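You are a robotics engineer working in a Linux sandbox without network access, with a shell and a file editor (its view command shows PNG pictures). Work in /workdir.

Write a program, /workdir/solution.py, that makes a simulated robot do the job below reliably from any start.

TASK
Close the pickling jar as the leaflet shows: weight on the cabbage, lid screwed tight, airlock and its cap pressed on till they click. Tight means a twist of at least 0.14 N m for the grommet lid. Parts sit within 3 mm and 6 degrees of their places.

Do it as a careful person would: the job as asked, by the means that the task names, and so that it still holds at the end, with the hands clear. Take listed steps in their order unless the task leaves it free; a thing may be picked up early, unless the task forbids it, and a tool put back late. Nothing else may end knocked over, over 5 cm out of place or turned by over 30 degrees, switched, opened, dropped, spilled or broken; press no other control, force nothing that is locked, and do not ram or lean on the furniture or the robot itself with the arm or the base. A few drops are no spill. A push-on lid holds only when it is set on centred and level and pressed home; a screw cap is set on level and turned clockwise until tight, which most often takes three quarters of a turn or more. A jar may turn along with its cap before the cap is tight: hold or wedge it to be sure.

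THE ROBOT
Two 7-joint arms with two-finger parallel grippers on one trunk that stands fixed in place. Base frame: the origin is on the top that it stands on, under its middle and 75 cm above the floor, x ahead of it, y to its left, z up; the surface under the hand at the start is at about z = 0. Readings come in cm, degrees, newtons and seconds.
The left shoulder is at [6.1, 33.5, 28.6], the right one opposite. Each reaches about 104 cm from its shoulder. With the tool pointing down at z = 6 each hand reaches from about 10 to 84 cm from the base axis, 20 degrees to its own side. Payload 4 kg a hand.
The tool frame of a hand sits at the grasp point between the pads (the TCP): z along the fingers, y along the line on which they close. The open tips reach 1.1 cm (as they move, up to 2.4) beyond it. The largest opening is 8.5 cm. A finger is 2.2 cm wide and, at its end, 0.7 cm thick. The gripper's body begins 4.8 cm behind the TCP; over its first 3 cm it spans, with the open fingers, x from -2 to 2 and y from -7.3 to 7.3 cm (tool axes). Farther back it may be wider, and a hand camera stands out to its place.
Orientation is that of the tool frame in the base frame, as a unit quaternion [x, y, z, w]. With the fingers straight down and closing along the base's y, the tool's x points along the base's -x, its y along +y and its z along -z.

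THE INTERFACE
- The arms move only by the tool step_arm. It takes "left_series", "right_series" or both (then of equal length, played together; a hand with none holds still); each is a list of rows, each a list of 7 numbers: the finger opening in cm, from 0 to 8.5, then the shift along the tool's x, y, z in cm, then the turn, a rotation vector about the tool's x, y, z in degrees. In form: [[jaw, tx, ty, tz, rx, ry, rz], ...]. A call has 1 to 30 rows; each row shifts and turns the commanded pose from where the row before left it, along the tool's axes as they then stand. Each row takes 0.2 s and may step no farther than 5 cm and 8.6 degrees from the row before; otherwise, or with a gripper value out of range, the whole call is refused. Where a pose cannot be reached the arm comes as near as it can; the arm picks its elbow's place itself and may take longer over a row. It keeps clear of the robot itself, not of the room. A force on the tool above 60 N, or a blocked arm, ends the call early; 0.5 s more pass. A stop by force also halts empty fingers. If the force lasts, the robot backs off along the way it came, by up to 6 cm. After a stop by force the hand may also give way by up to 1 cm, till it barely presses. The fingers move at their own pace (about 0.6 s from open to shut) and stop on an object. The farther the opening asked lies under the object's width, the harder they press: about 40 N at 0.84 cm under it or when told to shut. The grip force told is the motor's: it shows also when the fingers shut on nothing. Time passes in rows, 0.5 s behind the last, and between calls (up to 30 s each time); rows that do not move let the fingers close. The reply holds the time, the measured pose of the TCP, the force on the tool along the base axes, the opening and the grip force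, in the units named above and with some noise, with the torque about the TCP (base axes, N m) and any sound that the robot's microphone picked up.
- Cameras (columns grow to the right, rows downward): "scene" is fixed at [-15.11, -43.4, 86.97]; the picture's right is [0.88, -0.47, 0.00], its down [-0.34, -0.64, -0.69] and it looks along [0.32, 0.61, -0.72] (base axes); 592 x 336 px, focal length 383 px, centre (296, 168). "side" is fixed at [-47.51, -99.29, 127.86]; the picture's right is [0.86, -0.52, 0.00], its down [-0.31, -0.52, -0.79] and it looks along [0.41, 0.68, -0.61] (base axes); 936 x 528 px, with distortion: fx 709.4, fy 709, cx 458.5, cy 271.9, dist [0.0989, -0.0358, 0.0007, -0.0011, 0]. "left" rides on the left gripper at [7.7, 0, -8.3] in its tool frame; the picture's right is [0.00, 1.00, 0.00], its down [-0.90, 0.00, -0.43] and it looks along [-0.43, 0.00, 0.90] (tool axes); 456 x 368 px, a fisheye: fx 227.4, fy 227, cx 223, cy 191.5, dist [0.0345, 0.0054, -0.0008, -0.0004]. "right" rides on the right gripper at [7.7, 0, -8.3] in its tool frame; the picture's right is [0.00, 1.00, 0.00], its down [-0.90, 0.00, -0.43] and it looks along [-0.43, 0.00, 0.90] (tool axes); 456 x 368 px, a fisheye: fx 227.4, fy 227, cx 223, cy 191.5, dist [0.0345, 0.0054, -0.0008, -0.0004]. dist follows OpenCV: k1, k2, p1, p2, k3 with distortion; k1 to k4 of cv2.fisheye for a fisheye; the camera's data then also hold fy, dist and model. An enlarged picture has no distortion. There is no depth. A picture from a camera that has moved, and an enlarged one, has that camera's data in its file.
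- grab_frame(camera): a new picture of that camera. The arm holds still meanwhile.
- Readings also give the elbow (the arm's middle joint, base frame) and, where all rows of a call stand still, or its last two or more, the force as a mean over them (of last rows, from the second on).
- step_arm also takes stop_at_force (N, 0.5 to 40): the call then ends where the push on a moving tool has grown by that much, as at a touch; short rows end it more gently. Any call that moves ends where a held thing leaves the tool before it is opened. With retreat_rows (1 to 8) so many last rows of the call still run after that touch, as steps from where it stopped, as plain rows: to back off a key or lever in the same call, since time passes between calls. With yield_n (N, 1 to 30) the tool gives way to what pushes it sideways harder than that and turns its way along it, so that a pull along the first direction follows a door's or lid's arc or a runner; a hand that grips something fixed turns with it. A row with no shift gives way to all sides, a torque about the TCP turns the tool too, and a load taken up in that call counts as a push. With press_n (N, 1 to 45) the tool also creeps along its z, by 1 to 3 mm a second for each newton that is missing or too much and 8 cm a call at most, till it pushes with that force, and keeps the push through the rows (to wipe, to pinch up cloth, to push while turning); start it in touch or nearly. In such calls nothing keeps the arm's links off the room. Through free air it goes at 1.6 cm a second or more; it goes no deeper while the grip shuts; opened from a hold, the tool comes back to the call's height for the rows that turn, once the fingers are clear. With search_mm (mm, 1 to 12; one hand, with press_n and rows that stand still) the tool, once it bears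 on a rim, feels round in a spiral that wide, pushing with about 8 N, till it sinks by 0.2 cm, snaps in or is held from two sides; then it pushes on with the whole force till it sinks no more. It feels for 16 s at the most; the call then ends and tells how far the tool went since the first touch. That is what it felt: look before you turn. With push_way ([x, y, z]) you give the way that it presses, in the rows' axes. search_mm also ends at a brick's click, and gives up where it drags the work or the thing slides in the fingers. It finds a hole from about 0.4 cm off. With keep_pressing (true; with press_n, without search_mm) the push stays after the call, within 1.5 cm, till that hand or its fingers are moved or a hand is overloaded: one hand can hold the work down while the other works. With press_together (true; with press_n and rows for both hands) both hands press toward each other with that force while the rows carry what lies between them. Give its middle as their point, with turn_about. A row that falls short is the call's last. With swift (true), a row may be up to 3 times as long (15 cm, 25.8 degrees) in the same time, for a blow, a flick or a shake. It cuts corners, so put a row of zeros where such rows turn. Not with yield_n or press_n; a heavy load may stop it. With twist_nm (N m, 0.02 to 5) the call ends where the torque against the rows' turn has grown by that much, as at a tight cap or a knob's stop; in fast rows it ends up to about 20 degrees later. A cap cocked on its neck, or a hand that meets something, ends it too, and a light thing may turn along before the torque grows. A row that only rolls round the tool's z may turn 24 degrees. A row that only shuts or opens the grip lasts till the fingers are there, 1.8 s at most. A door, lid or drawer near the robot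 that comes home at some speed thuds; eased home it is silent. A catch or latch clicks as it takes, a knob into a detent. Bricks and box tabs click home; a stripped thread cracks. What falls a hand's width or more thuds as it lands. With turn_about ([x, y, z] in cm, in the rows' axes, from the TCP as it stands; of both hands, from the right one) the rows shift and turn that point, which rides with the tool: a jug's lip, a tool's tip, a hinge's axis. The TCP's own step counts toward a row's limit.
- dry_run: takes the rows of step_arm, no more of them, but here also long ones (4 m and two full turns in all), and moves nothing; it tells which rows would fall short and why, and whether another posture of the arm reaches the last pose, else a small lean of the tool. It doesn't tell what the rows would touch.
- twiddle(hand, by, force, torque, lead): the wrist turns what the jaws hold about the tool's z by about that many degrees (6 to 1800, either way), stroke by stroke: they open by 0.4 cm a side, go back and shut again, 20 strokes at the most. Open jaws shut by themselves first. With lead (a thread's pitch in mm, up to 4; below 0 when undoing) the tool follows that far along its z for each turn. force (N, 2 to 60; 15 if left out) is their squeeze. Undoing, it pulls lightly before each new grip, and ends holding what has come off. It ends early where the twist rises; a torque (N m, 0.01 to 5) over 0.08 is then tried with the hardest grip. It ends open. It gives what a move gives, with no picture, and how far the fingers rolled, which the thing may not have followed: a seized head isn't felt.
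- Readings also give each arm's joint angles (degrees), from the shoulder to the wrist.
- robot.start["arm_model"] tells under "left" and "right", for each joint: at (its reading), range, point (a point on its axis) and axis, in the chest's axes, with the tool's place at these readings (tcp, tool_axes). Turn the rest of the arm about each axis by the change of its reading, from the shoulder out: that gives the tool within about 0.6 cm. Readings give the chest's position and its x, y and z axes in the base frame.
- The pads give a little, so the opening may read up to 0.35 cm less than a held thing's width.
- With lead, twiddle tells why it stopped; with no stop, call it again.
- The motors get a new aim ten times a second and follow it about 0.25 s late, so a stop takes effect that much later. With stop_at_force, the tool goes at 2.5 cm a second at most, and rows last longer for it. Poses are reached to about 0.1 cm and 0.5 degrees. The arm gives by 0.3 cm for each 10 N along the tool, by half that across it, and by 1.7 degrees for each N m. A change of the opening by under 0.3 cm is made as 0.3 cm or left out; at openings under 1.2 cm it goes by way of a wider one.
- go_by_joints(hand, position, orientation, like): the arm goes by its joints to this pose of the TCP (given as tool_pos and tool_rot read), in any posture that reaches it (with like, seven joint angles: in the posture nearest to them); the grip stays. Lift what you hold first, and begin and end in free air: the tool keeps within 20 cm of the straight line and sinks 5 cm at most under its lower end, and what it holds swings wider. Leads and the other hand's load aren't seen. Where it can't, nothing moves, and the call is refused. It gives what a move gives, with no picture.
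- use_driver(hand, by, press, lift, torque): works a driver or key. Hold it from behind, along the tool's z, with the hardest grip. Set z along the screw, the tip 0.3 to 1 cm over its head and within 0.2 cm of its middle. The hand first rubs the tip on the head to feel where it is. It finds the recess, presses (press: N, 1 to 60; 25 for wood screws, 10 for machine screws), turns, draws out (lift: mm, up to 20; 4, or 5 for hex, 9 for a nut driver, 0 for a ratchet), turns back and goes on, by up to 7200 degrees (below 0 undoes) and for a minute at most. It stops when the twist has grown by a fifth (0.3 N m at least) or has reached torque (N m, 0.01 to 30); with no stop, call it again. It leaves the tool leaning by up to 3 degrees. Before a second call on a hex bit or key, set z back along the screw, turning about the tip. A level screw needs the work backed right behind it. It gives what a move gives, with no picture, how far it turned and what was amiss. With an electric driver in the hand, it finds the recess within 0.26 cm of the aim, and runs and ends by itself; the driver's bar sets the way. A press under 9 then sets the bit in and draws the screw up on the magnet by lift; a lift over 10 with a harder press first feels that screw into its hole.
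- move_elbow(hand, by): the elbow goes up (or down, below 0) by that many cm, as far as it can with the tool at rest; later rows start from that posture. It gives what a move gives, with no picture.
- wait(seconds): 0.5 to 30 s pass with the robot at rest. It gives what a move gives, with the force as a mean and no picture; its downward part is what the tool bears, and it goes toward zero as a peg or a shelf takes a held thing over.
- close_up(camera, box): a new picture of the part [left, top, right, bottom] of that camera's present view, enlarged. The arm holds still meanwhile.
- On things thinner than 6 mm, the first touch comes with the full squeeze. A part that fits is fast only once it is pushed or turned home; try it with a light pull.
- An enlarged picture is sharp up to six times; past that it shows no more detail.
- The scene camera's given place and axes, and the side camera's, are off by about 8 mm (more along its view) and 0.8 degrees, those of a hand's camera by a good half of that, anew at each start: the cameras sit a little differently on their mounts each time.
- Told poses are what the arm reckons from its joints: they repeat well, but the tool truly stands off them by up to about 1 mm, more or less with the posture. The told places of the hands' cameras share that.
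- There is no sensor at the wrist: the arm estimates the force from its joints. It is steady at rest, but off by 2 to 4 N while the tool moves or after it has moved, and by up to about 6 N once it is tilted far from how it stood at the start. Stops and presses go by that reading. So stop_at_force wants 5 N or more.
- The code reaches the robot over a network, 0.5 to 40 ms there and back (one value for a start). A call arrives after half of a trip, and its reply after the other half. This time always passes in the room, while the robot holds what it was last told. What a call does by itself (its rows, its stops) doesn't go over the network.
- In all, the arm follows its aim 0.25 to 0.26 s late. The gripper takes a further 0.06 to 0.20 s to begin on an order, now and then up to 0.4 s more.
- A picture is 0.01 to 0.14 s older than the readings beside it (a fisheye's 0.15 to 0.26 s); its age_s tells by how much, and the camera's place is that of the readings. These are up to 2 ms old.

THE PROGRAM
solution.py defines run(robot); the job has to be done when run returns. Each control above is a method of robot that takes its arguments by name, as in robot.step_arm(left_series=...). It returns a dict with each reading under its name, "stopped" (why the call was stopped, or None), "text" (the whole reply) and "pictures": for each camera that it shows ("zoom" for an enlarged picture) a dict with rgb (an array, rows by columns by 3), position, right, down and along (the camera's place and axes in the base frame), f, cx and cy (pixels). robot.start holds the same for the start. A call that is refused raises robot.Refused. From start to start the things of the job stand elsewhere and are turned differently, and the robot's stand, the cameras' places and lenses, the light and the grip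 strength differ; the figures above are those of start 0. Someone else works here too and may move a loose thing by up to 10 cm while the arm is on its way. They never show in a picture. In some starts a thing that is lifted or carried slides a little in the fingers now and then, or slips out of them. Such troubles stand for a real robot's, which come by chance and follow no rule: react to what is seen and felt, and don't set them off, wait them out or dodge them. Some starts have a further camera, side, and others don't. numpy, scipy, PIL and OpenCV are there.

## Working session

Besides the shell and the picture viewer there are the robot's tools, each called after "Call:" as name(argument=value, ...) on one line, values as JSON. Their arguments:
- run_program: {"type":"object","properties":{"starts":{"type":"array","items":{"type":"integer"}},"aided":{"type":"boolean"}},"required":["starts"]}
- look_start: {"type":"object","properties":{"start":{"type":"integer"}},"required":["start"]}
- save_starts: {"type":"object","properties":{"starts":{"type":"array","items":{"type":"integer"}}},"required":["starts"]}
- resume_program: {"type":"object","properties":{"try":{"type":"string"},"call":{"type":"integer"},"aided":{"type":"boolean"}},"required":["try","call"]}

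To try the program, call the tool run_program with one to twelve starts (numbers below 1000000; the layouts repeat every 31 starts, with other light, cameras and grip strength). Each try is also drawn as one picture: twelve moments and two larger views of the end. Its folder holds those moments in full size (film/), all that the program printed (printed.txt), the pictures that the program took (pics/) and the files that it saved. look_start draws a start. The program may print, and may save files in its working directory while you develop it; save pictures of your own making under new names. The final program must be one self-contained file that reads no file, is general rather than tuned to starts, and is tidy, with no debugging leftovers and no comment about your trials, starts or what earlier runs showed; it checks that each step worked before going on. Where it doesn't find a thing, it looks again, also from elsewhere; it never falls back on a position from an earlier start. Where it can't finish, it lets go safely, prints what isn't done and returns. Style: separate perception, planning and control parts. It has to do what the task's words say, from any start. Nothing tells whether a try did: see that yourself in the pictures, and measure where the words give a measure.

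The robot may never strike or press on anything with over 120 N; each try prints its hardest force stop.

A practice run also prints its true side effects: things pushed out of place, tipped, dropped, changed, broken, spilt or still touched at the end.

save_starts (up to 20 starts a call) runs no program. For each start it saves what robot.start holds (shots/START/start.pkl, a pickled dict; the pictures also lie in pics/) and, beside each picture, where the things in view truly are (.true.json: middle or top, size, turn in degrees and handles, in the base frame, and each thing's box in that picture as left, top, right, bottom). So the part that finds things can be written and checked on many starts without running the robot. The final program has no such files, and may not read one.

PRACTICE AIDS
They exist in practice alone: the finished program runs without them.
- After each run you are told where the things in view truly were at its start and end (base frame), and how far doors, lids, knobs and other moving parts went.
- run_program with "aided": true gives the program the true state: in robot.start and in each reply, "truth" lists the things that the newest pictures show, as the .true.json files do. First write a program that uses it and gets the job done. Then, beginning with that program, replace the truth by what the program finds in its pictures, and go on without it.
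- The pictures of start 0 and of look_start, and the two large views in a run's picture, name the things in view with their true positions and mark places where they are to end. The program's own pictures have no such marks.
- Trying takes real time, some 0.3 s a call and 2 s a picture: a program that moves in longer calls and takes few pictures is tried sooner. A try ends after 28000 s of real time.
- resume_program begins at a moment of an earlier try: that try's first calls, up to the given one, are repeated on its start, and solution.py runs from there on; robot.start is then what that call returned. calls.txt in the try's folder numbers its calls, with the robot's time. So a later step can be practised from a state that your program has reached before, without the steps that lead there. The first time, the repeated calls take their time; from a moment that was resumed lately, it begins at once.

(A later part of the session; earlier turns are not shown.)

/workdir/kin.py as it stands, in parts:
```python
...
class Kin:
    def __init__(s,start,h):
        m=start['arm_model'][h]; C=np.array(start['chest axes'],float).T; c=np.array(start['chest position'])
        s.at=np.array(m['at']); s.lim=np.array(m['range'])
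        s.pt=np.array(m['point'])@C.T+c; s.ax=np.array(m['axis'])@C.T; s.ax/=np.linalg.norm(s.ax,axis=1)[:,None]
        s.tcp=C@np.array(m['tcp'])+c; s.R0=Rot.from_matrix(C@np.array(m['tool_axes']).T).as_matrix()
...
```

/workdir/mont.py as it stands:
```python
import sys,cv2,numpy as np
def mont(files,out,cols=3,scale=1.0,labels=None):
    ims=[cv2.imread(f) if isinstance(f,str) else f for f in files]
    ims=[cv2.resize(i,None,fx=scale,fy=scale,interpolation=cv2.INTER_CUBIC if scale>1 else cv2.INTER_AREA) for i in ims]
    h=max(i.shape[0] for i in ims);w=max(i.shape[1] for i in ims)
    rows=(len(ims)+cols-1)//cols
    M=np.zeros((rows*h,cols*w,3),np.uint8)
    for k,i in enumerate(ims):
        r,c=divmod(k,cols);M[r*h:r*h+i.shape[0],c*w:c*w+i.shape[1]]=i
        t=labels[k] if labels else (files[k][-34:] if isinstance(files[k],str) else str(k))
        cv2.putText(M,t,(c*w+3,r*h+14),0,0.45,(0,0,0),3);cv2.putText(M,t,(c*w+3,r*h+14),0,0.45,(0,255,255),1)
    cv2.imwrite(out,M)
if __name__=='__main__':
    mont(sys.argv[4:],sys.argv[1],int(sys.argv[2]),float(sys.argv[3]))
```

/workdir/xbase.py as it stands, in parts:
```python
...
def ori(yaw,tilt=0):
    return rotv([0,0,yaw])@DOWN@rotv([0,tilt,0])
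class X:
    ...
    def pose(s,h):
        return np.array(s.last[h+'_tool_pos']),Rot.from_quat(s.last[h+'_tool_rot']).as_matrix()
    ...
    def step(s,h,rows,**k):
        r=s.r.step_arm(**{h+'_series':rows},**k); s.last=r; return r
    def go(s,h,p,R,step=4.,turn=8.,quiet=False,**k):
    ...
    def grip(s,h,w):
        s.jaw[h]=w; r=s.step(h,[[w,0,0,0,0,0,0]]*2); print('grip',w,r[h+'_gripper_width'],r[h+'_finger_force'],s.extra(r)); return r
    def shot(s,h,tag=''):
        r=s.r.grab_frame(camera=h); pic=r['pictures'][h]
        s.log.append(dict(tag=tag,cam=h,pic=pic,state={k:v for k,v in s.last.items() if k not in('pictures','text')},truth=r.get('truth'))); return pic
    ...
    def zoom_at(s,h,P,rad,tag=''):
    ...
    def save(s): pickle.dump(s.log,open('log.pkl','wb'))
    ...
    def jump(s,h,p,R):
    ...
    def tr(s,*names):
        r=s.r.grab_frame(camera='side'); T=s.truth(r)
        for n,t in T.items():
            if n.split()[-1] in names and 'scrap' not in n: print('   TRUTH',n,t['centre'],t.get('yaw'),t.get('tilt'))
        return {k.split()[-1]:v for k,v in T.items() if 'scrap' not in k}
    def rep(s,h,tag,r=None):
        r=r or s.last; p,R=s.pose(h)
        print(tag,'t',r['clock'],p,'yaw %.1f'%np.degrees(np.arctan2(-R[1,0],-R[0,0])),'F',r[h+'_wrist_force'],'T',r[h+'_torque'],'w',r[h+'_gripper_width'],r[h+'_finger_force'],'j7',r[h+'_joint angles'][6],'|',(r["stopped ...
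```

```bash
cd /workdir
cat > e1.py <<'E'
def run(robot):
    x=X(robot); h='left'; x.last=robot.wait(seconds=.5); x.jaw[h]=6.8
    x.step(h,[[6.8,0,0,-.4,0,0,0]]);x.step(h,[[6.8,0,0,0,0,0,-8]]*8)
    for k in range(2):
        x.grip(h,3.4); x.step(h,[[3.4,0,0,0,0,0,-5]]*6); x.tr('lid','jar')
        x.step(h,[[3.4,0,0,0,0,0,0]]*5,press_n=15,keep_pressing=True); x.rep(h,'pre')
        r=x.step(h,[[3.4,0,0,0,0,0,4]]*15,press_n=15,twist_nm=.45); x.rep(h,'stop'); x.tr('lid','jar')
        x.step(h,[[3.4,0,0,0,0,0,0]]*6+[[3.4,0,0,0,0,0,1]]*5+[[3.4,0,0,0,0,0,0]]*3,press_n=15,keep_pressing=True); x.rep(h,'wind'); x.tr('lid','jar')
        x.last=robot.wait(seconds=.5); x.rep(h,'held')
        x.grip(h,6); x.rep(h,'free'); x.tr('lid','jar')
    x.step(h,[[6,0,0,-3,0,0,0]]*4)
    T=x.tr(); J=np.array(T['lid']['centre']); c=np.array(T['cup']['centre']); y=T['cup']['yaw']
    a=np.array([np.cos(np.radians(y)),np.sin(np.radians(y)),0]); g=c+a*1.6   # 6.0 from the tip
    x.go(h,[30,20,35],ori(0)); x.jump('left',[30,45,35],ori(0))
    h='right'
    R=ori(y); p=g+[0,0,1.3]
    x.jump(h,p+[0,0,20],R); x.grip(h,5); x.go(h,p,R); x.grip(h,2.5); x.go(h,p+[0,0,24],R); x.shot(h,'cup held'); x.tr('cup')
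    x.save()
    for az in (90,60,120,-90):
        R=ori(az,-90); print(az,R[:,2],R[:,0])
        tcp=np.array([J[0],J[1],16.9+6+4])-1.3*R[:,2]
        if x.jump(h,tcp,R): break
    x.shot(h,'cup over'); x.tr('cup'); x.zoom_at('side',tcp,15,'side')
    down=R.T@[0,0,-1.]
    x.go(h,tcp-[0,0,3.5],R); x.shot(h,'cup near'); x.tr('cup')
    x.step(h,[[2.5,*(down*.1),0,0,0]]*30,stop_at_force=8); x.rep(h,'down'); x.tr('cup')
    x.step(h,[[2.5,0,0,0,0,0,0]]*20,press_n=20,push_way=list(down),search_mm=4); x.rep(h,'search'); x.tr('cup')
    for f in (30,45):
        x.step(h,[[2.5,0,0,0,0,0,0]]*10,press_n=f,push_way=list(down)); x.rep(h,f'press{f}'); x.tr('cup','jar')
    x.shot(h,'cup in')
    x.grip(h,5.5); x.step(h,[[5.5,0,0,-2,0,0,0]]*4); x.tr('cup','jar'); x.zoom_at('side',tcp,15,'side')
    x.save()
E
cat kin.py xbase.py e1.py > solution.py
```

```text
(no output)
```

Call:
resume_program(try="009_start0", call=125, aided=true)

```text
start 0: the program ran to its end; ended at 289 s after 56 calls; force stops 0; side effects: pk lid is still touched; pk weight does not stay where it was left; pk lid does not stay where it was left; pk lock does not stay where it was left; picture: runs/011_start0/film.png
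truly, at the start (base frame, cm): pickling jar middle [22.0, 2.0, 7.8], turned -90.0 degrees; pickle weight middle [35.1, 20.9, 2.9], turned 92.0 degrees; float bell middle [12.7, 4.8, 3.7], turned -115.0 degrees; grommet lid middle [23.8, 18.2, 2.9], turned -10.0 degrees; airlock cup middle [12.6, 16.4, 2.8], turned -85.0 degrees; vent cap middle [22.2, -21.1, 2.1], turned 43.0 degrees; nutcracker lever middle [40.8, 60.0, 19.6], turned to -95.0 degrees (shut -95.0, open 0.0); pickling leaflet middle [50.5, 3.0, 13.3], turned -90.0 degrees; pickling board middle [25.5, 3.0, 2.1], turned -90.0 degrees; masa ball middle [50.1, 29.9, 3.3]; pastry dough middle [57.1, 44.0, 3.3]; pastry board middle [57.0, 40.0, 0.8], turned 180.0 degrees; masa ball middle [59.1, 28.9, 3.3]; butter churn crank middle [72.0, 63.1, 23.7], turned to -0.0 degrees (shut 0.0, open 360.0); scrap cup middle [55.0, 59.5, 3.0], turned 180.0 degrees; bean jug middle [47.0, -27.1, 4.3], turned -90.0 degrees
truly, at the end (base frame, cm): pickling jar middle [24.5, -0.8, 9.4], turned 125.0 degrees; pickle weight middle [25.7, -2.4, 13.2], turned -53.0 degrees; float bell middle [12.7, 4.8, 3.7], turned -115.0 degrees; grommet lid middle [26.6, -3.4, 15.9], turned 27.0 degrees; airlock cup middle [27.7, -4.7, 19.1], turned -59.0 degrees; vent cap middle [22.2, -21.1, 2.1], turned 43.0 degrees; pickling board middle [25.5, 3.0, 2.1], turned -90.0 degrees; nutcracker lever middle [40.8, 60.0, 19.6], turned to -95.0 degrees (shut -95.0, open 0.0); pickling leaflet middle [50.5, 3.0, 13.3], turned -90.0 degrees; bean jug middle [47.0, -27.1, 4.3], turned -90.0 degrees; nutcracker middle [28.5, 60.0, 3.4], turned -90.0 degrees; cherry stoner plunger middle [27.0, 79.0, 18.7], slid to -0.0 (shut 0.0, open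 3.4); masa ball middle [50.1, 29.9, 3.3]; pastry dough middle [57.1, 44.0, 3.3]; scrap cup middle [55.0, 59.5, 3.0], turned 180.0 degrees; pastry board middle [57.0, 40.0, 0.8], turned 180.0 degrees
truly, parts that move: nutcracker lever turns from -95 (shut) to 0 (open) degrees: -95 at the start, -95 to -95 on the way, -95 at the end; butter churn crank turns from 0 (shut) to 360 (open) degrees: -0 at the start, -0 to -0 on the way, -0 at the end; cherry stoner plunger slides from 0 (shut) to 34 (open) mm: -0 at the start, -0 to -0 on the way, -0 at the end
 yaw 7.8 F [-1.8, -1.8, 5.1] T [-0.03, -0.32, 0.04] w 6.0 1.2 j7 67.9 |  []
   TRUTH pickling jar [22.1, 2.1, 7.8] 127.0 0
   TRUTH grommet lid [22.1, 2.1, 15.1] 27.0 0
go left [30. 20. 35.] err [0.1  0.   0.13] [0.23 0.34 0.  ] None [-42.3, 36.3, -116.1, 101.6, 31.9, 95.2, 104.3] F [0.3, 0.5, -1.0] []
jump left [30 45 35] err [ 0.01 -0.08  0.  ] [0.11 0.   0.  ] dq [-0.99  0.04 -0.8  -0.07 -0.1   0.04  0.29] [ -27.   -6.    0.  104.    0.   82. -153.] dt 13.6  []
jump right [12.74 14.81 24.1 ] err [ 0.01 -0.03 -0.05] [-0.24 -0.09  0.06] dq [-0.79  0.01 -1.2   0.04  0.8  -0.05 -0.7 ] [82. 27.  0. 84.  0. 69. 13.] dt 9.6  []
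grip 5 4.99 0.1 []
go right [12.74 14.81  4.1 ] err [-0.11  0.08  0.01] [0.32 0.01 0.06] None [80.3, 42.9, -2.4, 98.1, 2.1, 39.1, 11.2] F [0.6, 0.0, 0.2] []
grip 2.5 3.36 39.3 []
go right [12.74 14.81 28.1 ] err [ 0.02 -0.04  0.07] [-0.25  0.07  0.06] None [79.9, 25.0, -3.1, 79.1, 1.6, 75.8, 11.8] F [-0.4, 0.2, 0.9] []
   TRUTH airlock cup [12.7, 16.3, 26.9] -107.0 91
90 [ 0.  1. -0.] [-0. -0. -1.]
NO IK right [22.1  0.8 26.9]
60 [ 0.5   0.87 -0.  ] [-0. -0. -1.]
NO IK right [21.45  0.97 26.9 ]
120 [-0.5   0.87 -0.  ] [ 0. -0. -1.]
jump right [22.75  0.97 26.9 ] err [ 0.06 -0.    0.05] [ 0.09 -0.    0.  ] dq [-0.28  0.09 -0.1   0.05  0.16  0.11  0.1 ] [ 13.  45.  -0. 129. -73.  92.  -5.] dt 5.7  []
   TRUTH airlock cup [22.1, 2.1, 25.4] -60.0 0
go right [22.75  0.97 23.4 ] err [-0.03 -0.   -0.02] [ 0.02 -0.18  0.01] None [12.2, 51.7, -0.2, 128.5, -72.4, 90.1, 0.1] F [0.5, -2.2, -4.2] []
   TRUTH airlock cup [22.1, 2.1, 21.9] -60.0 0
down t 263.9 [22.76  0.99 20.4 ] yaw -180.0 F [0.8, -1.0, -3.3] T [0.45, 0.05, 0.22] w 3.36 39.1 j7 3.8 |  []
   TRUTH airlock cup [22.1, 2.1, 18.9] -60.0 0
search t 281.1 [22.8   0.95 20.33] yaw -78.5 F [3.0, 1.0, 5.4] T [0.64, -0.01, 0.08] w 3.36 39.4 j7 0.7 |  ['the right tool went since the first touch: [0.06, -0.03, -0.01]']
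   TRUTH airlock cup [22.1, 2.0, 18.8] -57.0 0
press30 t 283.7 [22.8   0.98 20.15] yaw -69.7 F [6.3, 4.8, 29.4] T [0.84, 0.4, 0.21] w 3.36 38.5 j7 1.6 |  ['heard: snap']
   TRUTH pickling jar [22.1, 2.0, 7.8] 127.0 0
   TRUTH airlock cup [22.1, 2.0, 18.7] -56.0 0
press45 t 286.3 [22.77  0.97 19.94] yaw -61.1 F [5.0, 2.0, 38.0] T [0.92, 0.38, -0.13] w 3.36 39.3 j7 3.2 |  []
   TRUTH pickling jar [22.1, 2.0, 7.8] 127.0 0
   TRUTH airlock cup [22.1, 2.0, 18.7] -56.0 0
grip 5.5 5.52 0.1 []
   TRUTH pickling jar [24.5, -0.8, 9.4] 125.0 28
   TRUTH airlock cup [27.7, -4.7, 19.0] -59.0 28
```

```bash
cd /workdir; grep -v '^grip' runs/011_start0/printed.txt | cut -c1-230 | head -38; cat > showlog.py <<'E'
import pickle,sys,glob
from mont import mont
L=pickle.load(open(glob.glob(f'runs/{sys.argv[1]}*/log.pkl')[0],'rb'))
if len(sys.argv)>3: L=eval('L['+sys.argv[3]+']')
mont([e['pic']['rgb'][...,::-1] for e in L],'v/a.png',int(sys.argv[2]),1,[e['tag'] for e in L])
E
python3 showlog.py 011 3
```

```text
   TRUTH pickling jar [22.1, 2.1, 7.8] 128.0 0
   TRUTH grommet lid [22.1, 2.1, 15.1] 59.0 0
pre t 195.6 [22.09  2.02 17.59] yaw 50.2 F [-1.9, 3.1, 14.9] T [0.3, 0.03, 0.02] w 4.55 40.2 j7 35.3 |  []
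stop t 198.0 [22.06  2.02 17.48] yaw 18.1 F [-0.6, -0.2, -0.6] T [-0.19, -0.05, -0.23] w 4.6 39.8 j7 60.2 | stopped in row 10 (left hand): the torque grew by the amount []
   TRUTH pickling jar [22.1, 2.1, 7.8] 128.0 0
   TRUTH grommet lid [22.1, 2.1, 15.1] 31.0 0
wind t 201.4 [22.05  2.01 17.45] yaw 14.4 F [-1.3, 3.9, 14.5] T [-0.2, -0.08, 0.37] w 4.6 40.2 j7 62.8 |  []
   TRUTH pickling jar [22.1, 2.1, 7.8] 128.0 0
   TRUTH grommet lid [22.1, 2.1, 15.1] 28.0 0
held t 202.5 [22.06  2.01 17.45] yaw 14.3 F [-1.3, 4.1, 14.5] T [-0.22, -0.08, 0.34] w 4.6 39.7 j7 62.8 |  []
free t 203.7 [22.07  2.01 16.84] yaw 13.2 F [-0.8, -0.7, 0.1] T [0.02, -0.24, 0.07] w 6.0 0.0 j7 63.3 |  []
   TRUTH pickling jar [22.1, 2.1, 7.8] 127.0 0
   TRUTH grommet lid [22.1, 2.1, 15.1] 28.0 0
   TRUTH pickling jar [22.1, 2.1, 7.8] 127.0 0
   TRUTH grommet lid [22.1, 2.1, 15.1] 58.0 0
pre t 208.4 [22.06  1.98 17.14] yaw 43.1 F [-1.8, 1.5, 14.2] T [0.35, 0.14, -0.01] w 4.6 39.6 j7 40.7 |  []
stop t 211.6 [22.01  2.   17.11] yaw 12.2 F [-0.3, 0.1, 0.4] T [-0.07, -0.15, -0.14] w 4.6 39.5 j7 65.1 | stopped in row 9 (left hand): the torque grew by the amount  []
   TRUTH pickling jar [22.1, 2.1, 7.8] 127.0 0
   TRUTH grommet lid [22.1, 2.1, 15.1] 29.0 0
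wind t 215.0 [21.96  1.97 17.11] yaw 8.6 F [-5.0, 2.3, 16.3] T [0.27, -0.15, 0.46] w 4.6 39.6 j7 68.1 |  []
   TRUTH pickling jar [22.1, 2.1, 7.8] 127.0 0
   TRUTH grommet lid [22.1, 2.1, 15.1] 27.0 0
held t 216.1 [21.97  1.97 17.11] yaw 8.4 F [-4.7, 2.3, 16.5] T [0.27, -0.14, 0.4] w 4.6 39.8 j7 68.2 |  []
free t 217.5 [22.01  1.82 16.8 ] yaw 7.8 F [-1.8, -1.8, 5.1] T [-0.03, -0.32, 0.04] w 6.0 1.2 j7 67.9 |  []
   TRUTH pickling jar [22.1, 2.1, 7.8] 127.0 0
   TRUTH grommet lid [22.1, 2.1, 15.1] 27.0 0
go left [30. 20. 35.] err [0.1  0.   0.13] [0.23 0.34 0.  ] None [-42.3, 36.3, -116.1, 101.6, 31.9, 95.2, 104.3] F [0.3, 0.5, -1.0] []
jump left [30 45 35] err [ 0.01 -0.08  0.  ] [0.11 0.   0.  ] dq [-0.99  0.04 -0.8  -0.07 -0.1   0.04  0.29] [ -27.   -6.    0.  104.    0.   82. -153.] dt 13.6  []
jump right [12.74 14.81 24.1 ] err [ 0.01 -0.03 -0.05] [-0.24 -0.09  0.06] dq [-0.79  0.01 -1.2   0.04  0.8  -0.05 -0.7 ] [82. 27.  0. 84.  0. 69. 13.] dt 9.6  []
go right [12.74 14.81  4.1 ] err [-0.11  0.08  0.01] [0.32 0.01 0.06] None [80.3, 42.9, -2.4, 98.1, 2.1, 39.1, 11.2] F [0.6, 0.0, 0.2] []
go right [12.74 14.81 28.1 ] err [ 0.02 -0.04  0.07] [-0.25  0.07  0.06] None [79.9, 25.0, -3.1, 79.1, 1.6, 75.8, 11.8] F [-0.4, 0.2, 0.9] []
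   TRUTH airlock cup [12.7, 16.3, 26.9] -107.0 91
90 [ 0.  1. -0.] [-0. -0. -1.]
NO IK right [22.1  0.8 26.9]
60 [ 0.5   0.87 -0.  ] [-0. -0. -1.]
NO IK right [21.45  0.97 26.9 ]
120 [-0.5   0.87 -0.  ] [ 0. -0. -1.]
jump right [22.75  0.97 26.9 ] err [ 0.06 -0.    0.05] [ 0.09 -0.    0.  ] dq [-0.28  0.09 -0.1   0.05  0.16  0.11  0.1 ] [ 13.  45.  -0. 129. -73.  92.  -5.] dt 5.7  []
```

View /workdir/v/a.png

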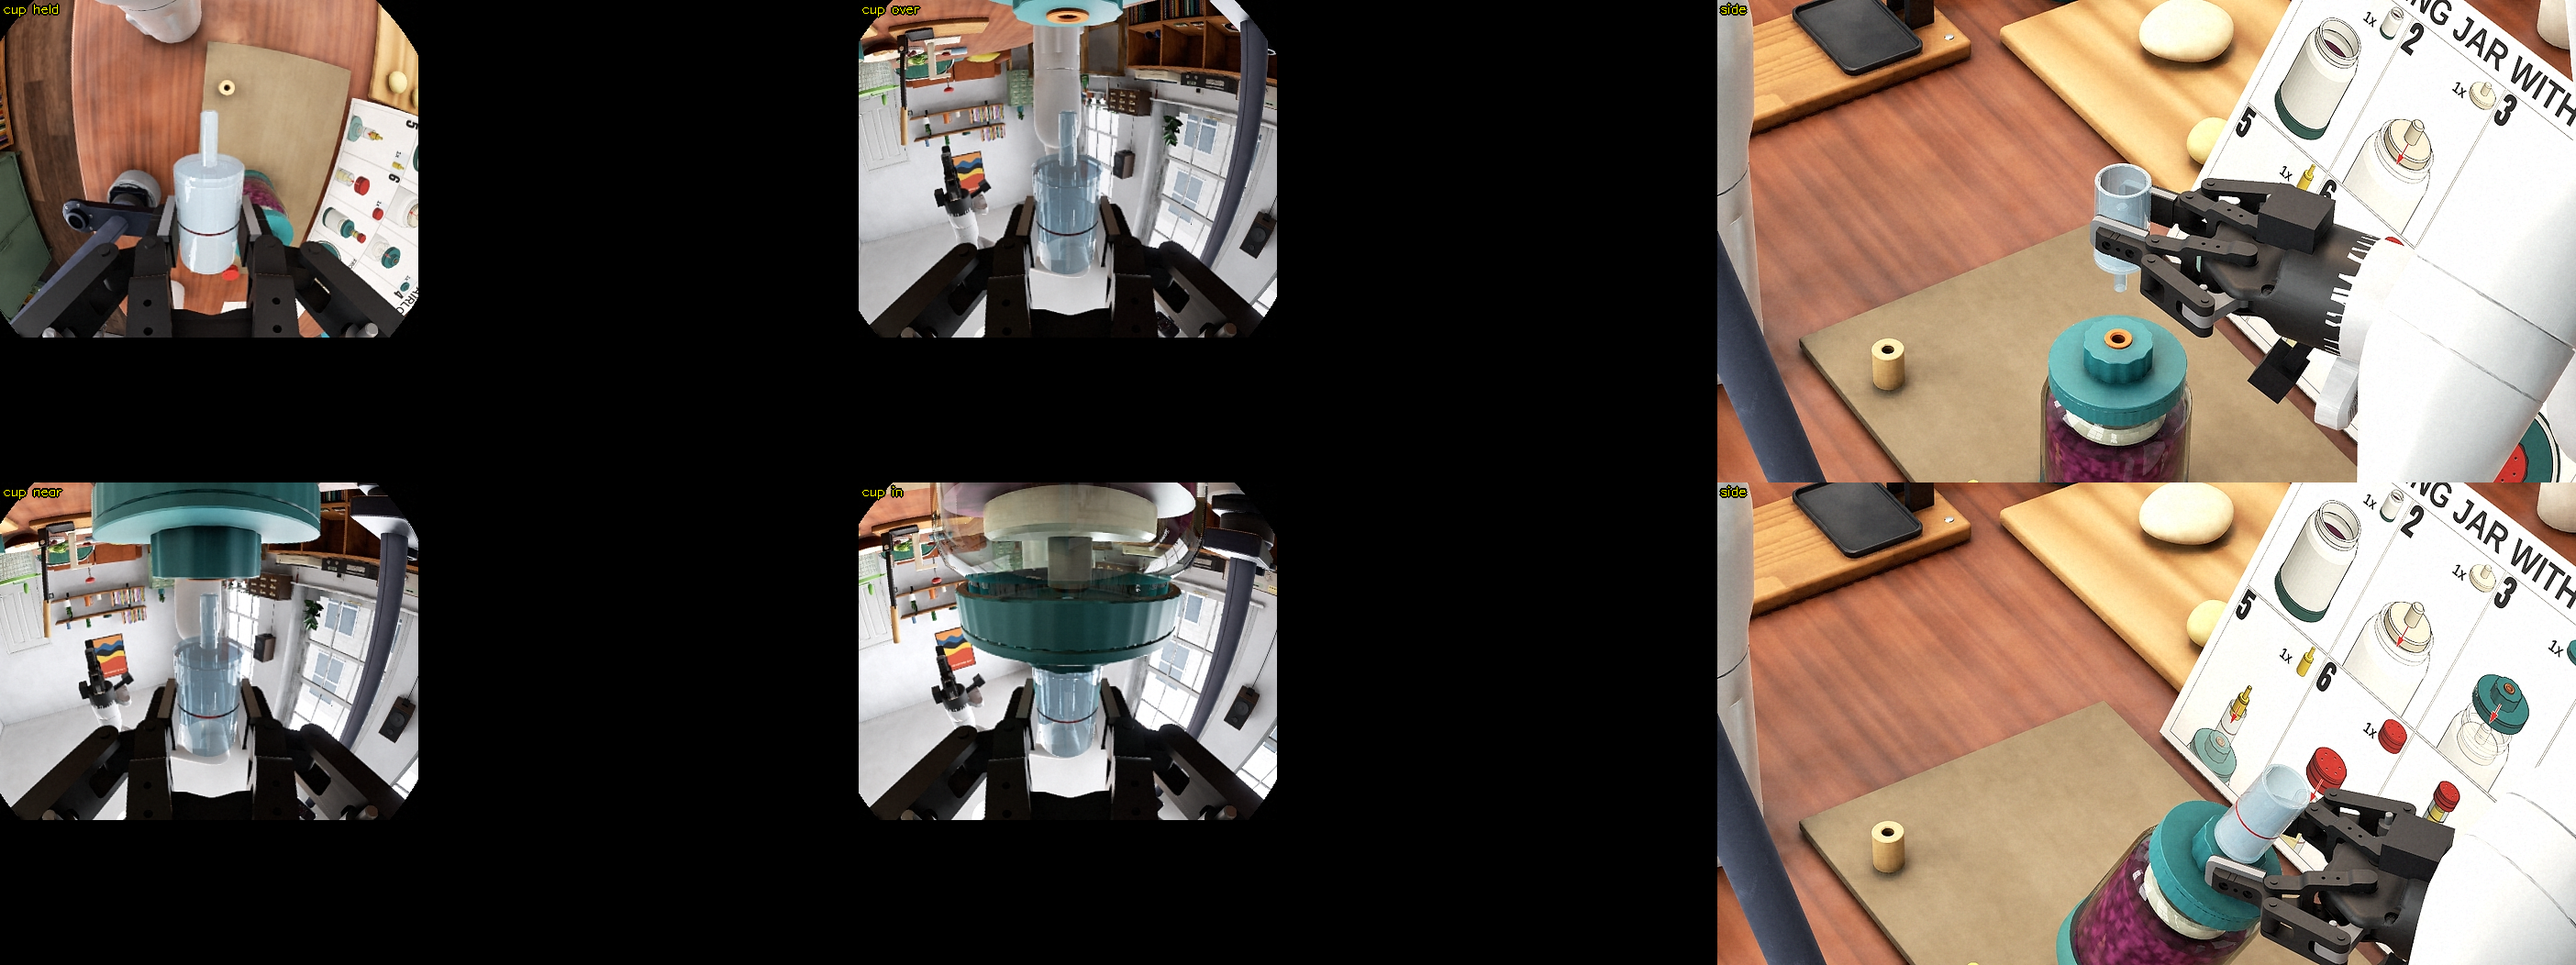

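```bash
cd /workdir; tail -12 runs/011_start0/calls.txt; cat > e1.py <<'E'
def run(robot):
    x=X(robot); h='right'; x.jaw[h]=2.5; x.last=robot.wait(seconds=.5); x.rep(h,'after press')
    x.last=robot.wait(seconds=2); x.rep(h,'after press')
    x.grip(h,5.5); x.rep(h,'opened'); x.zoom_at('side',[22,2,18],10,'side'); x.shot(h,'o'); x.tr('cup','jar')
    x.last=robot.wait(seconds=1); x.rep(h,'opened')
    x.save()
E
cat kin.py xbase.py e1.py > solution.py
```

```text
170 264.0 s grab_frame
171 281.1 s step_arm
172 281.2 s grab_frame
173 283.7 s step_arm
174 283.8 s grab_frame
175 286.3 s step_arm
176 286.4 s grab_frame
177 286.4 s grab_frame
178 287.8 s step_arm
179 289.1 s step_arm
180 289.1 s grab_frame
181 289.2 s close_up
```

Call:
resume_program(try="011_start0", call=177, aided=true)

```text
start 0: the program crashed; ended at 291 s after 3 calls; force stops 0; side effects: pk lid is still touched; picture: runs/012_start0/film.png
truly, at the start (base frame, cm): pickling jar middle [22.0, 2.0, 7.8], turned -90.0 degrees; pickle weight middle [35.1, 20.9, 2.9], turned 92.0 degrees; float bell middle [12.7, 4.8, 3.7], turned -115.0 degrees; grommet lid middle [23.8, 18.2, 2.9], turned -10.0 degrees; airlock cup middle [12.6, 16.4, 2.8], turned -85.0 degrees; vent cap middle [22.2, -21.1, 2.1], turned 43.0 degrees; nutcracker lever middle [40.8, 60.0, 19.6], turned to -95.0 degrees (shut -95.0, open 0.0); pickling leaflet middle [50.5, 3.0, 13.3], turned -90.0 degrees; pickling board middle [25.5, 3.0, 2.1], turned -90.0 degrees; masa ball middle [50.1, 29.9, 3.3]; pastry dough middle [57.1, 44.0, 3.3]; pastry board middle [57.0, 40.0, 0.8], turned 180.0 degrees; masa ball middle [59.1, 28.9, 3.3]; butter churn crank middle [72.0, 63.1, 23.7], turned to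 -0.0 degrees (shut 0.0, open 360.0); scrap cup middle [55.0, 59.5, 3.0], turned 180.0 degrees; bean jug middle [47.0, -27.1, 4.3], turned -90.0 degrees
truly, at the end (base frame, cm): pickling jar middle [22.1, 2.0, 7.8], turned 127.0 degrees; pickle weight middle [22.1, 2.0, 12.1], turned -52.0 degrees; float bell middle [12.7, 4.8, 3.7], turned -115.0 degrees; grommet lid middle [22.1, 2.0, 15.1], turned 27.0 degrees; airlock cup middle [22.1, 2.0, 18.7], turned -56.0 degrees; vent cap middle [22.2, -21.1, 2.1], turned 43.0 degrees; pickling board middle [25.5, 3.0, 2.1], turned -90.0 degrees; nutcracker lever middle [40.8, 60.0, 19.6], turned to -95.0 degrees (shut -95.0, open 0.0); pickling leaflet middle [50.5, 3.0, 13.3], turned -90.0 degrees; nutcracker middle [28.5, 60.0, 3.4], turned -90.0 degrees; cherry stoner plunger middle [27.0, 79.0, 18.7], slid to -0.0 (shut 0.0, open 3.4); bean jug middle [47.0, -27.1, 4.3], turned -90.0 degrees; masa ball middle [50.1, 29.9, 3.3]; pastry dough middle [57.1, 44.0, 3.3]; scrap cup middle [55.0, 59.5, 3.0], turned 180.0 degrees; pastry board middle [57.0, 40.0, 0.8], turned 180.0 degrees
truly, parts that move: nutcracker lever turns from -95 (shut) to 0 (open) degrees: -95 at the start, -95 to -95 on the way, -95 at the end; butter churn crank turns from 0 (shut) to 360 (open) degrees: -0 at the start, -0 to -0 on the way, -0 at the end; cherry stoner plunger slides from 0 (shut) to 34 (open) mm: -0 at the start, -0 to -0 on the way, -0 at the end
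after press t 287.5 [22.8   0.97 19.93] yaw -61.7 F [4.5, 2.4, 37.4] T [0.98, 0.43, -0.12] w 3.36 38.9 j7 3.3 |  []
after press t 290.0 [22.79  0.96 19.92] yaw -60.8 F [4.3, 2.6, 37.3] T [1.01, 0.44, -0.08] w 3.36 39.6 j7 3.2 |  []
grip 5.5 5.47 0.0 []
opened t 291.4 [22.33  0.86 17.72] yaw -98.2 F [-3.7, -1.9, 10.9] T [0.92, -0.13, 0.27] w 5.47 0.0 j7 4.2 |  []
Traceback (most recent call last):
  File "solution.py", line 133, in run
    x.grip(h,5.5); x.rep(h,'opened'); x.zoom_at('side',[22,2,18],10,'side'); x.shot(h,'o'); x.tr('cup','jar')
                                      ~~~~~~~~~^^^^^^^^^^^^^^^^^^^^^^^^^^^^
  File "solution.py", line 98, in zoom_at
    k=s.r.start['pictures'][h]; v=np.array([k['right'],k['down'],k['along']])@(np.array(P)-k['position']); d=v[2]
      ~~~~~~~~~~~~~~~~~~~~~^^^
KeyError: 'side'
```

```bash
cd /workdir
python3 - <<'E'
import pickle
d=pickle.load(open('/workdir/shots/0/start.pkl','rb'))
s={k:d[k] for k in('arm_model','chest axes','chest position')}
s['pictures']={c:{k:(v.tolist() if hasattr(v,'tolist') else v) for k,v in p.items() if k!='rgb'}|{'shape':p['rgb'].shape} for c,p in d['pictures'].items()}
open('/workdir/st0.py','w').write('ST0='+repr(s)+'''
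def patch(robot):
    for p in ST0['pictures'].values(): p['rgb']=np.zeros(p['shape'],np.uint8)
    robot.start.update(ST0)
''')
E
cat > e1.py <<'E'
def run(robot):
    patch(robot)
    x=X(robot); h='right'; x.jaw[h]=2.5; x.last=robot.wait(seconds=.5); x.rep(h,'after press')
    p,R=x.pose(h); down=R.T@[0,0,-1.]
    x.step(h,[[2.5,0,0,0,0,0,0]]*12,press_n=4,push_way=list(down)); x.rep(h,'unloaded')
    x.grip(h,5.5); x.rep(h,'opened'); x.step(h,[[5.5,*(-down*1.5),0,0,0]]+[[5.5,0,0,-2,0,0,0]]*4); T=x.tr('cup','jar')
    p,R=x.pose(h); x.go(h,p+[0,0,12],R); 
    J=np.array(T['cup']['centre']); B=np.array(T['bell']['centre']); C=np.array(T['cap']['centre'])
    R=ori(-60); x.jump(h,[*J[:2],36],R); x.zoom_at(h,[*J[:2],21],4,'cup top'); 
    x.jump(h,[*B[:2],32],R); x.grip(h,2.5); x.go(h,[*B[:2],7.66],R); x.grip(h,0.3); x.go(h,[*B[:2],35],R); x.shot(h,'bell held')
    x.go(h,[*J[:2],33],R); x.shot(h,'bell over'); x.tr('bell')
    x.go(h,[*J[:2],25.8],R,step=.3,stop_at_force=6); x.tr('bell'); x.shot(h,'bell in')
    x.grip(h,2); x.go(h,[*J[:2],34],R); x.tr('bell'); x.zoom_at(h,[*J[:2],21],4,'bell in')
    x.jump('right',[30,-20,40],R); x.grip(h,6)
    R=ori(150); x.jump(h,[*C[:2],32],R)
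    x.save()
E
cat kin.py xbase.py st0.py e1.py > solution.py
```

```text
(no output)
```

Call:
resume_program(try="011_start0", call=177, aided=true)

```text
start 0: the program ran to its end; ended at 330 s after 27 calls; force stops 0; side effects: none; picture: runs/013_start0/film.png
truly, at the start (base frame, cm): pickling jar middle [22.0, 2.0, 7.8], turned -90.0 degrees; pickle weight middle [35.1, 20.9, 2.9], turned 92.0 degrees; float bell middle [12.7, 4.8, 3.7], turned -115.0 degrees; grommet lid middle [23.8, 18.2, 2.9], turned -10.0 degrees; airlock cup middle [12.6, 16.4, 2.8], turned -85.0 degrees; vent cap middle [22.2, -21.1, 2.1], turned 43.0 degrees; nutcracker lever middle [40.8, 60.0, 19.6], turned to -95.0 degrees (shut -95.0, open 0.0); pickling leaflet middle [50.5, 3.0, 13.3], turned -90.0 degrees; pickling board middle [25.5, 3.0, 2.1], turned -90.0 degrees; masa ball middle [50.1, 29.9, 3.3]; pastry dough middle [57.1, 44.0, 3.3]; pastry board middle [57.0, 40.0, 0.8], turned 180.0 degrees; masa ball middle [59.1, 28.9, 3.3]; butter churn crank middle [72.0, 63.1, 23.7], turned to -0.0 degrees (shut 0.0, open 360.0); scrap cup middle [55.0, 59.5, 3.0], turned 180.0 degrees; bean jug middle [47.0, -27.1, 4.3], turned -90.0 degrees
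truly, at the end (base frame, cm): pickling jar middle [22.1, 2.0, 7.8], turned 127.0 degrees; pickle weight middle [22.0, 2.0, 12.1], turned -52.0 degrees; float bell middle [22.1, 2.0, 20.7], turned -113.0 degrees; grommet lid middle [22.1, 2.0, 15.1], turned 27.0 degrees; airlock cup middle [22.1, 2.0, 18.7], turned -56.0 degrees; vent cap middle [22.2, -21.1, 2.1], turned 43.0 degrees; nutcracker lever middle [40.8, 60.0, 19.6], turned to -95.0 degrees (shut -95.0, open 0.0); nutcracker middle [28.5, 60.0, 3.4], turned -90.0 degrees; cherry stoner plunger middle [27.0, 79.0, 18.7], slid to -0.0 (shut 0.0, open 3.4); bean jug middle [47.0, -27.1, 4.3], turned -90.0 degrees; pickling board middle [25.5, 3.0, 2.1], turned -90.0 degrees; masa ball middle [50.1, 29.9, 3.3]; pastry dough middle [57.1, 44.0, 3.3]; scrap cup middle [55.0, 59.5, 3.0], turned 180.0 degrees; pickling leaflet middle [50.5, 3.0, 13.3], turned -90.0 degrees; pastry board middle [57.0, 40.0, 0.8], turned 180.0 degrees
truly, parts that move: nutcracker lever turns from -95 (shut) to 0 (open) degrees: -95 at the start, -95 to -95 on the way, -95 at the end; butter churn crank turns from 0 (shut) to 360 (open) degrees: -0 at the start, -0 to -0 on the way, -0 at the end; cherry stoner plunger slides from 0 (shut) to 34 (open) mm: -0 at the start, -0 to -0 on the way, -0 at the end
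after press t 287.5 [22.78  0.97 19.93] yaw -60.8 F [4.5, 2.4, 37.4] T [0.98, 0.43, -0.12] w 3.36 39.4 j7 3.3 |  []
unloaded t 290.4 [22.76  0.98 19.94] yaw -58.7 F [4.4, -0.8, 4.7] T [1.07, 0.36, -0.03] w 3.36 39.0 j7 1.4 |  []
grip 5.5 5.57 0.0 []
opened t 292.2 [22.78  0.97 19.94] yaw -55.0 F [0.1, -1.6, -3.8] T [0.58, 0.1, 0.06] w 5.57 0.0 j7 1.4 |  []
   TRUTH pickling jar [22.1, 2.0, 7.8] 127.0 0
   TRUTH airlock cup [22.1, 2.0, 18.7] -56.0 0
go right [27.05 -5.63 33.08] err [-0.02  0.    0.1 ] [0. 0. 0.] None [3.4, 37.4, 1.7, 119.0, -60.9, 102.9, -20.0] F [1.5, -1.4, -4.6] []
jump right [22.1  2.  36. ] err [0.07 0.02 0.07] [-0.16 -0.04 -0.25] dq [-3.61  0.06 -4.1  -0.2   0.7   0.04 -0.26] [65. 10.  0. 86.  0. 84. 55.] dt 4.4  []
jump right [12.7  4.8 32. ] err [-0.02  0.03 -0.03] [ 0.   0.  -0.1] dq [-0.75  0.07 -0.8  -0.03  0.2   0.06  0.08] [80. 11.  0. 92.  0. 77. 40.] dt 1.5  []
grip 2.5 2.44 0.1 []
go right [12.7   4.8   7.66] err [ 0.02 -0.04 -0.02] [ 0.1  -0.06 -0.1 ] None [78.9, 30.3, -1.1, 116.5, 1.1, 33.3, 39.3] F [0.4, 0.6, 1.0] []
grip 0.3 0.81 33.7 []
go right [12.7  4.8 35. ] err [ 0.   -0.01  0.01] [ 0.   0.  -0.1] None [77.8, 9.9, -2.4, 87.5, 0.4, 82.5, 39.9] F [0.0, 0.1, 1.3] []
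go right [22.1  2.  33. ] err [ 0.05  0.03 -0.12] [ 0.1  -0.06  0.41] None [66.5, 10.6, 1.8, 90.6, -0.4, 78.9, 55.0] F [-0.2, 0.3, -0.1] []
   TRUTH float bell [22.1, 2.1, 28.8] -116.0 0
go right [22.1  2.  25.8] err [-0.03  0.02 -0.11] [ 0.1  -0.06 -0.16] None [68.5, 13.5, 4.2, 100.7, -1.1, 66.0, 56.2] F [0.0, 0.6, 1.4] []
   TRUTH float bell [22.1, 2.0, 21.6] -115.0 0
grip 2 1.96 0.1 []
go right [22.1  2.  34. ] err [-0.05  0.   -0.03] [-0.1   0.06 -0.1 ] None [67.8, 10.1, 3.3, 89.2, -0.6, 80.6, 55.7] F [0.5, 0.0, 0.8] []
   TRUTH float bell [22.1, 2.0, 20.7] -113.0 0
jump right [ 30 -20  40] err [ 0.03 -0.03 -0.08] [ 0.02  0.26 -0.1 ] dq [ 0.32  0.03  0.8   0.15 -0.1  -0.08  0.61] [28. -6.  0. 95.  0. 91. 91.] dt 2.7  []
grip 6 5.96 0.1 []
jump right [ 22.2 -21.1  32. ] err [-0.02 -0.01 -0.06] [ 0.19 -0.17  0.02] dq [-2.45 -0.11 -1.4   0.16 -0.5  -0.16  1.18] [ 36. -15.   0. 116.   0.  78. -66.] dt 8.6  []
```

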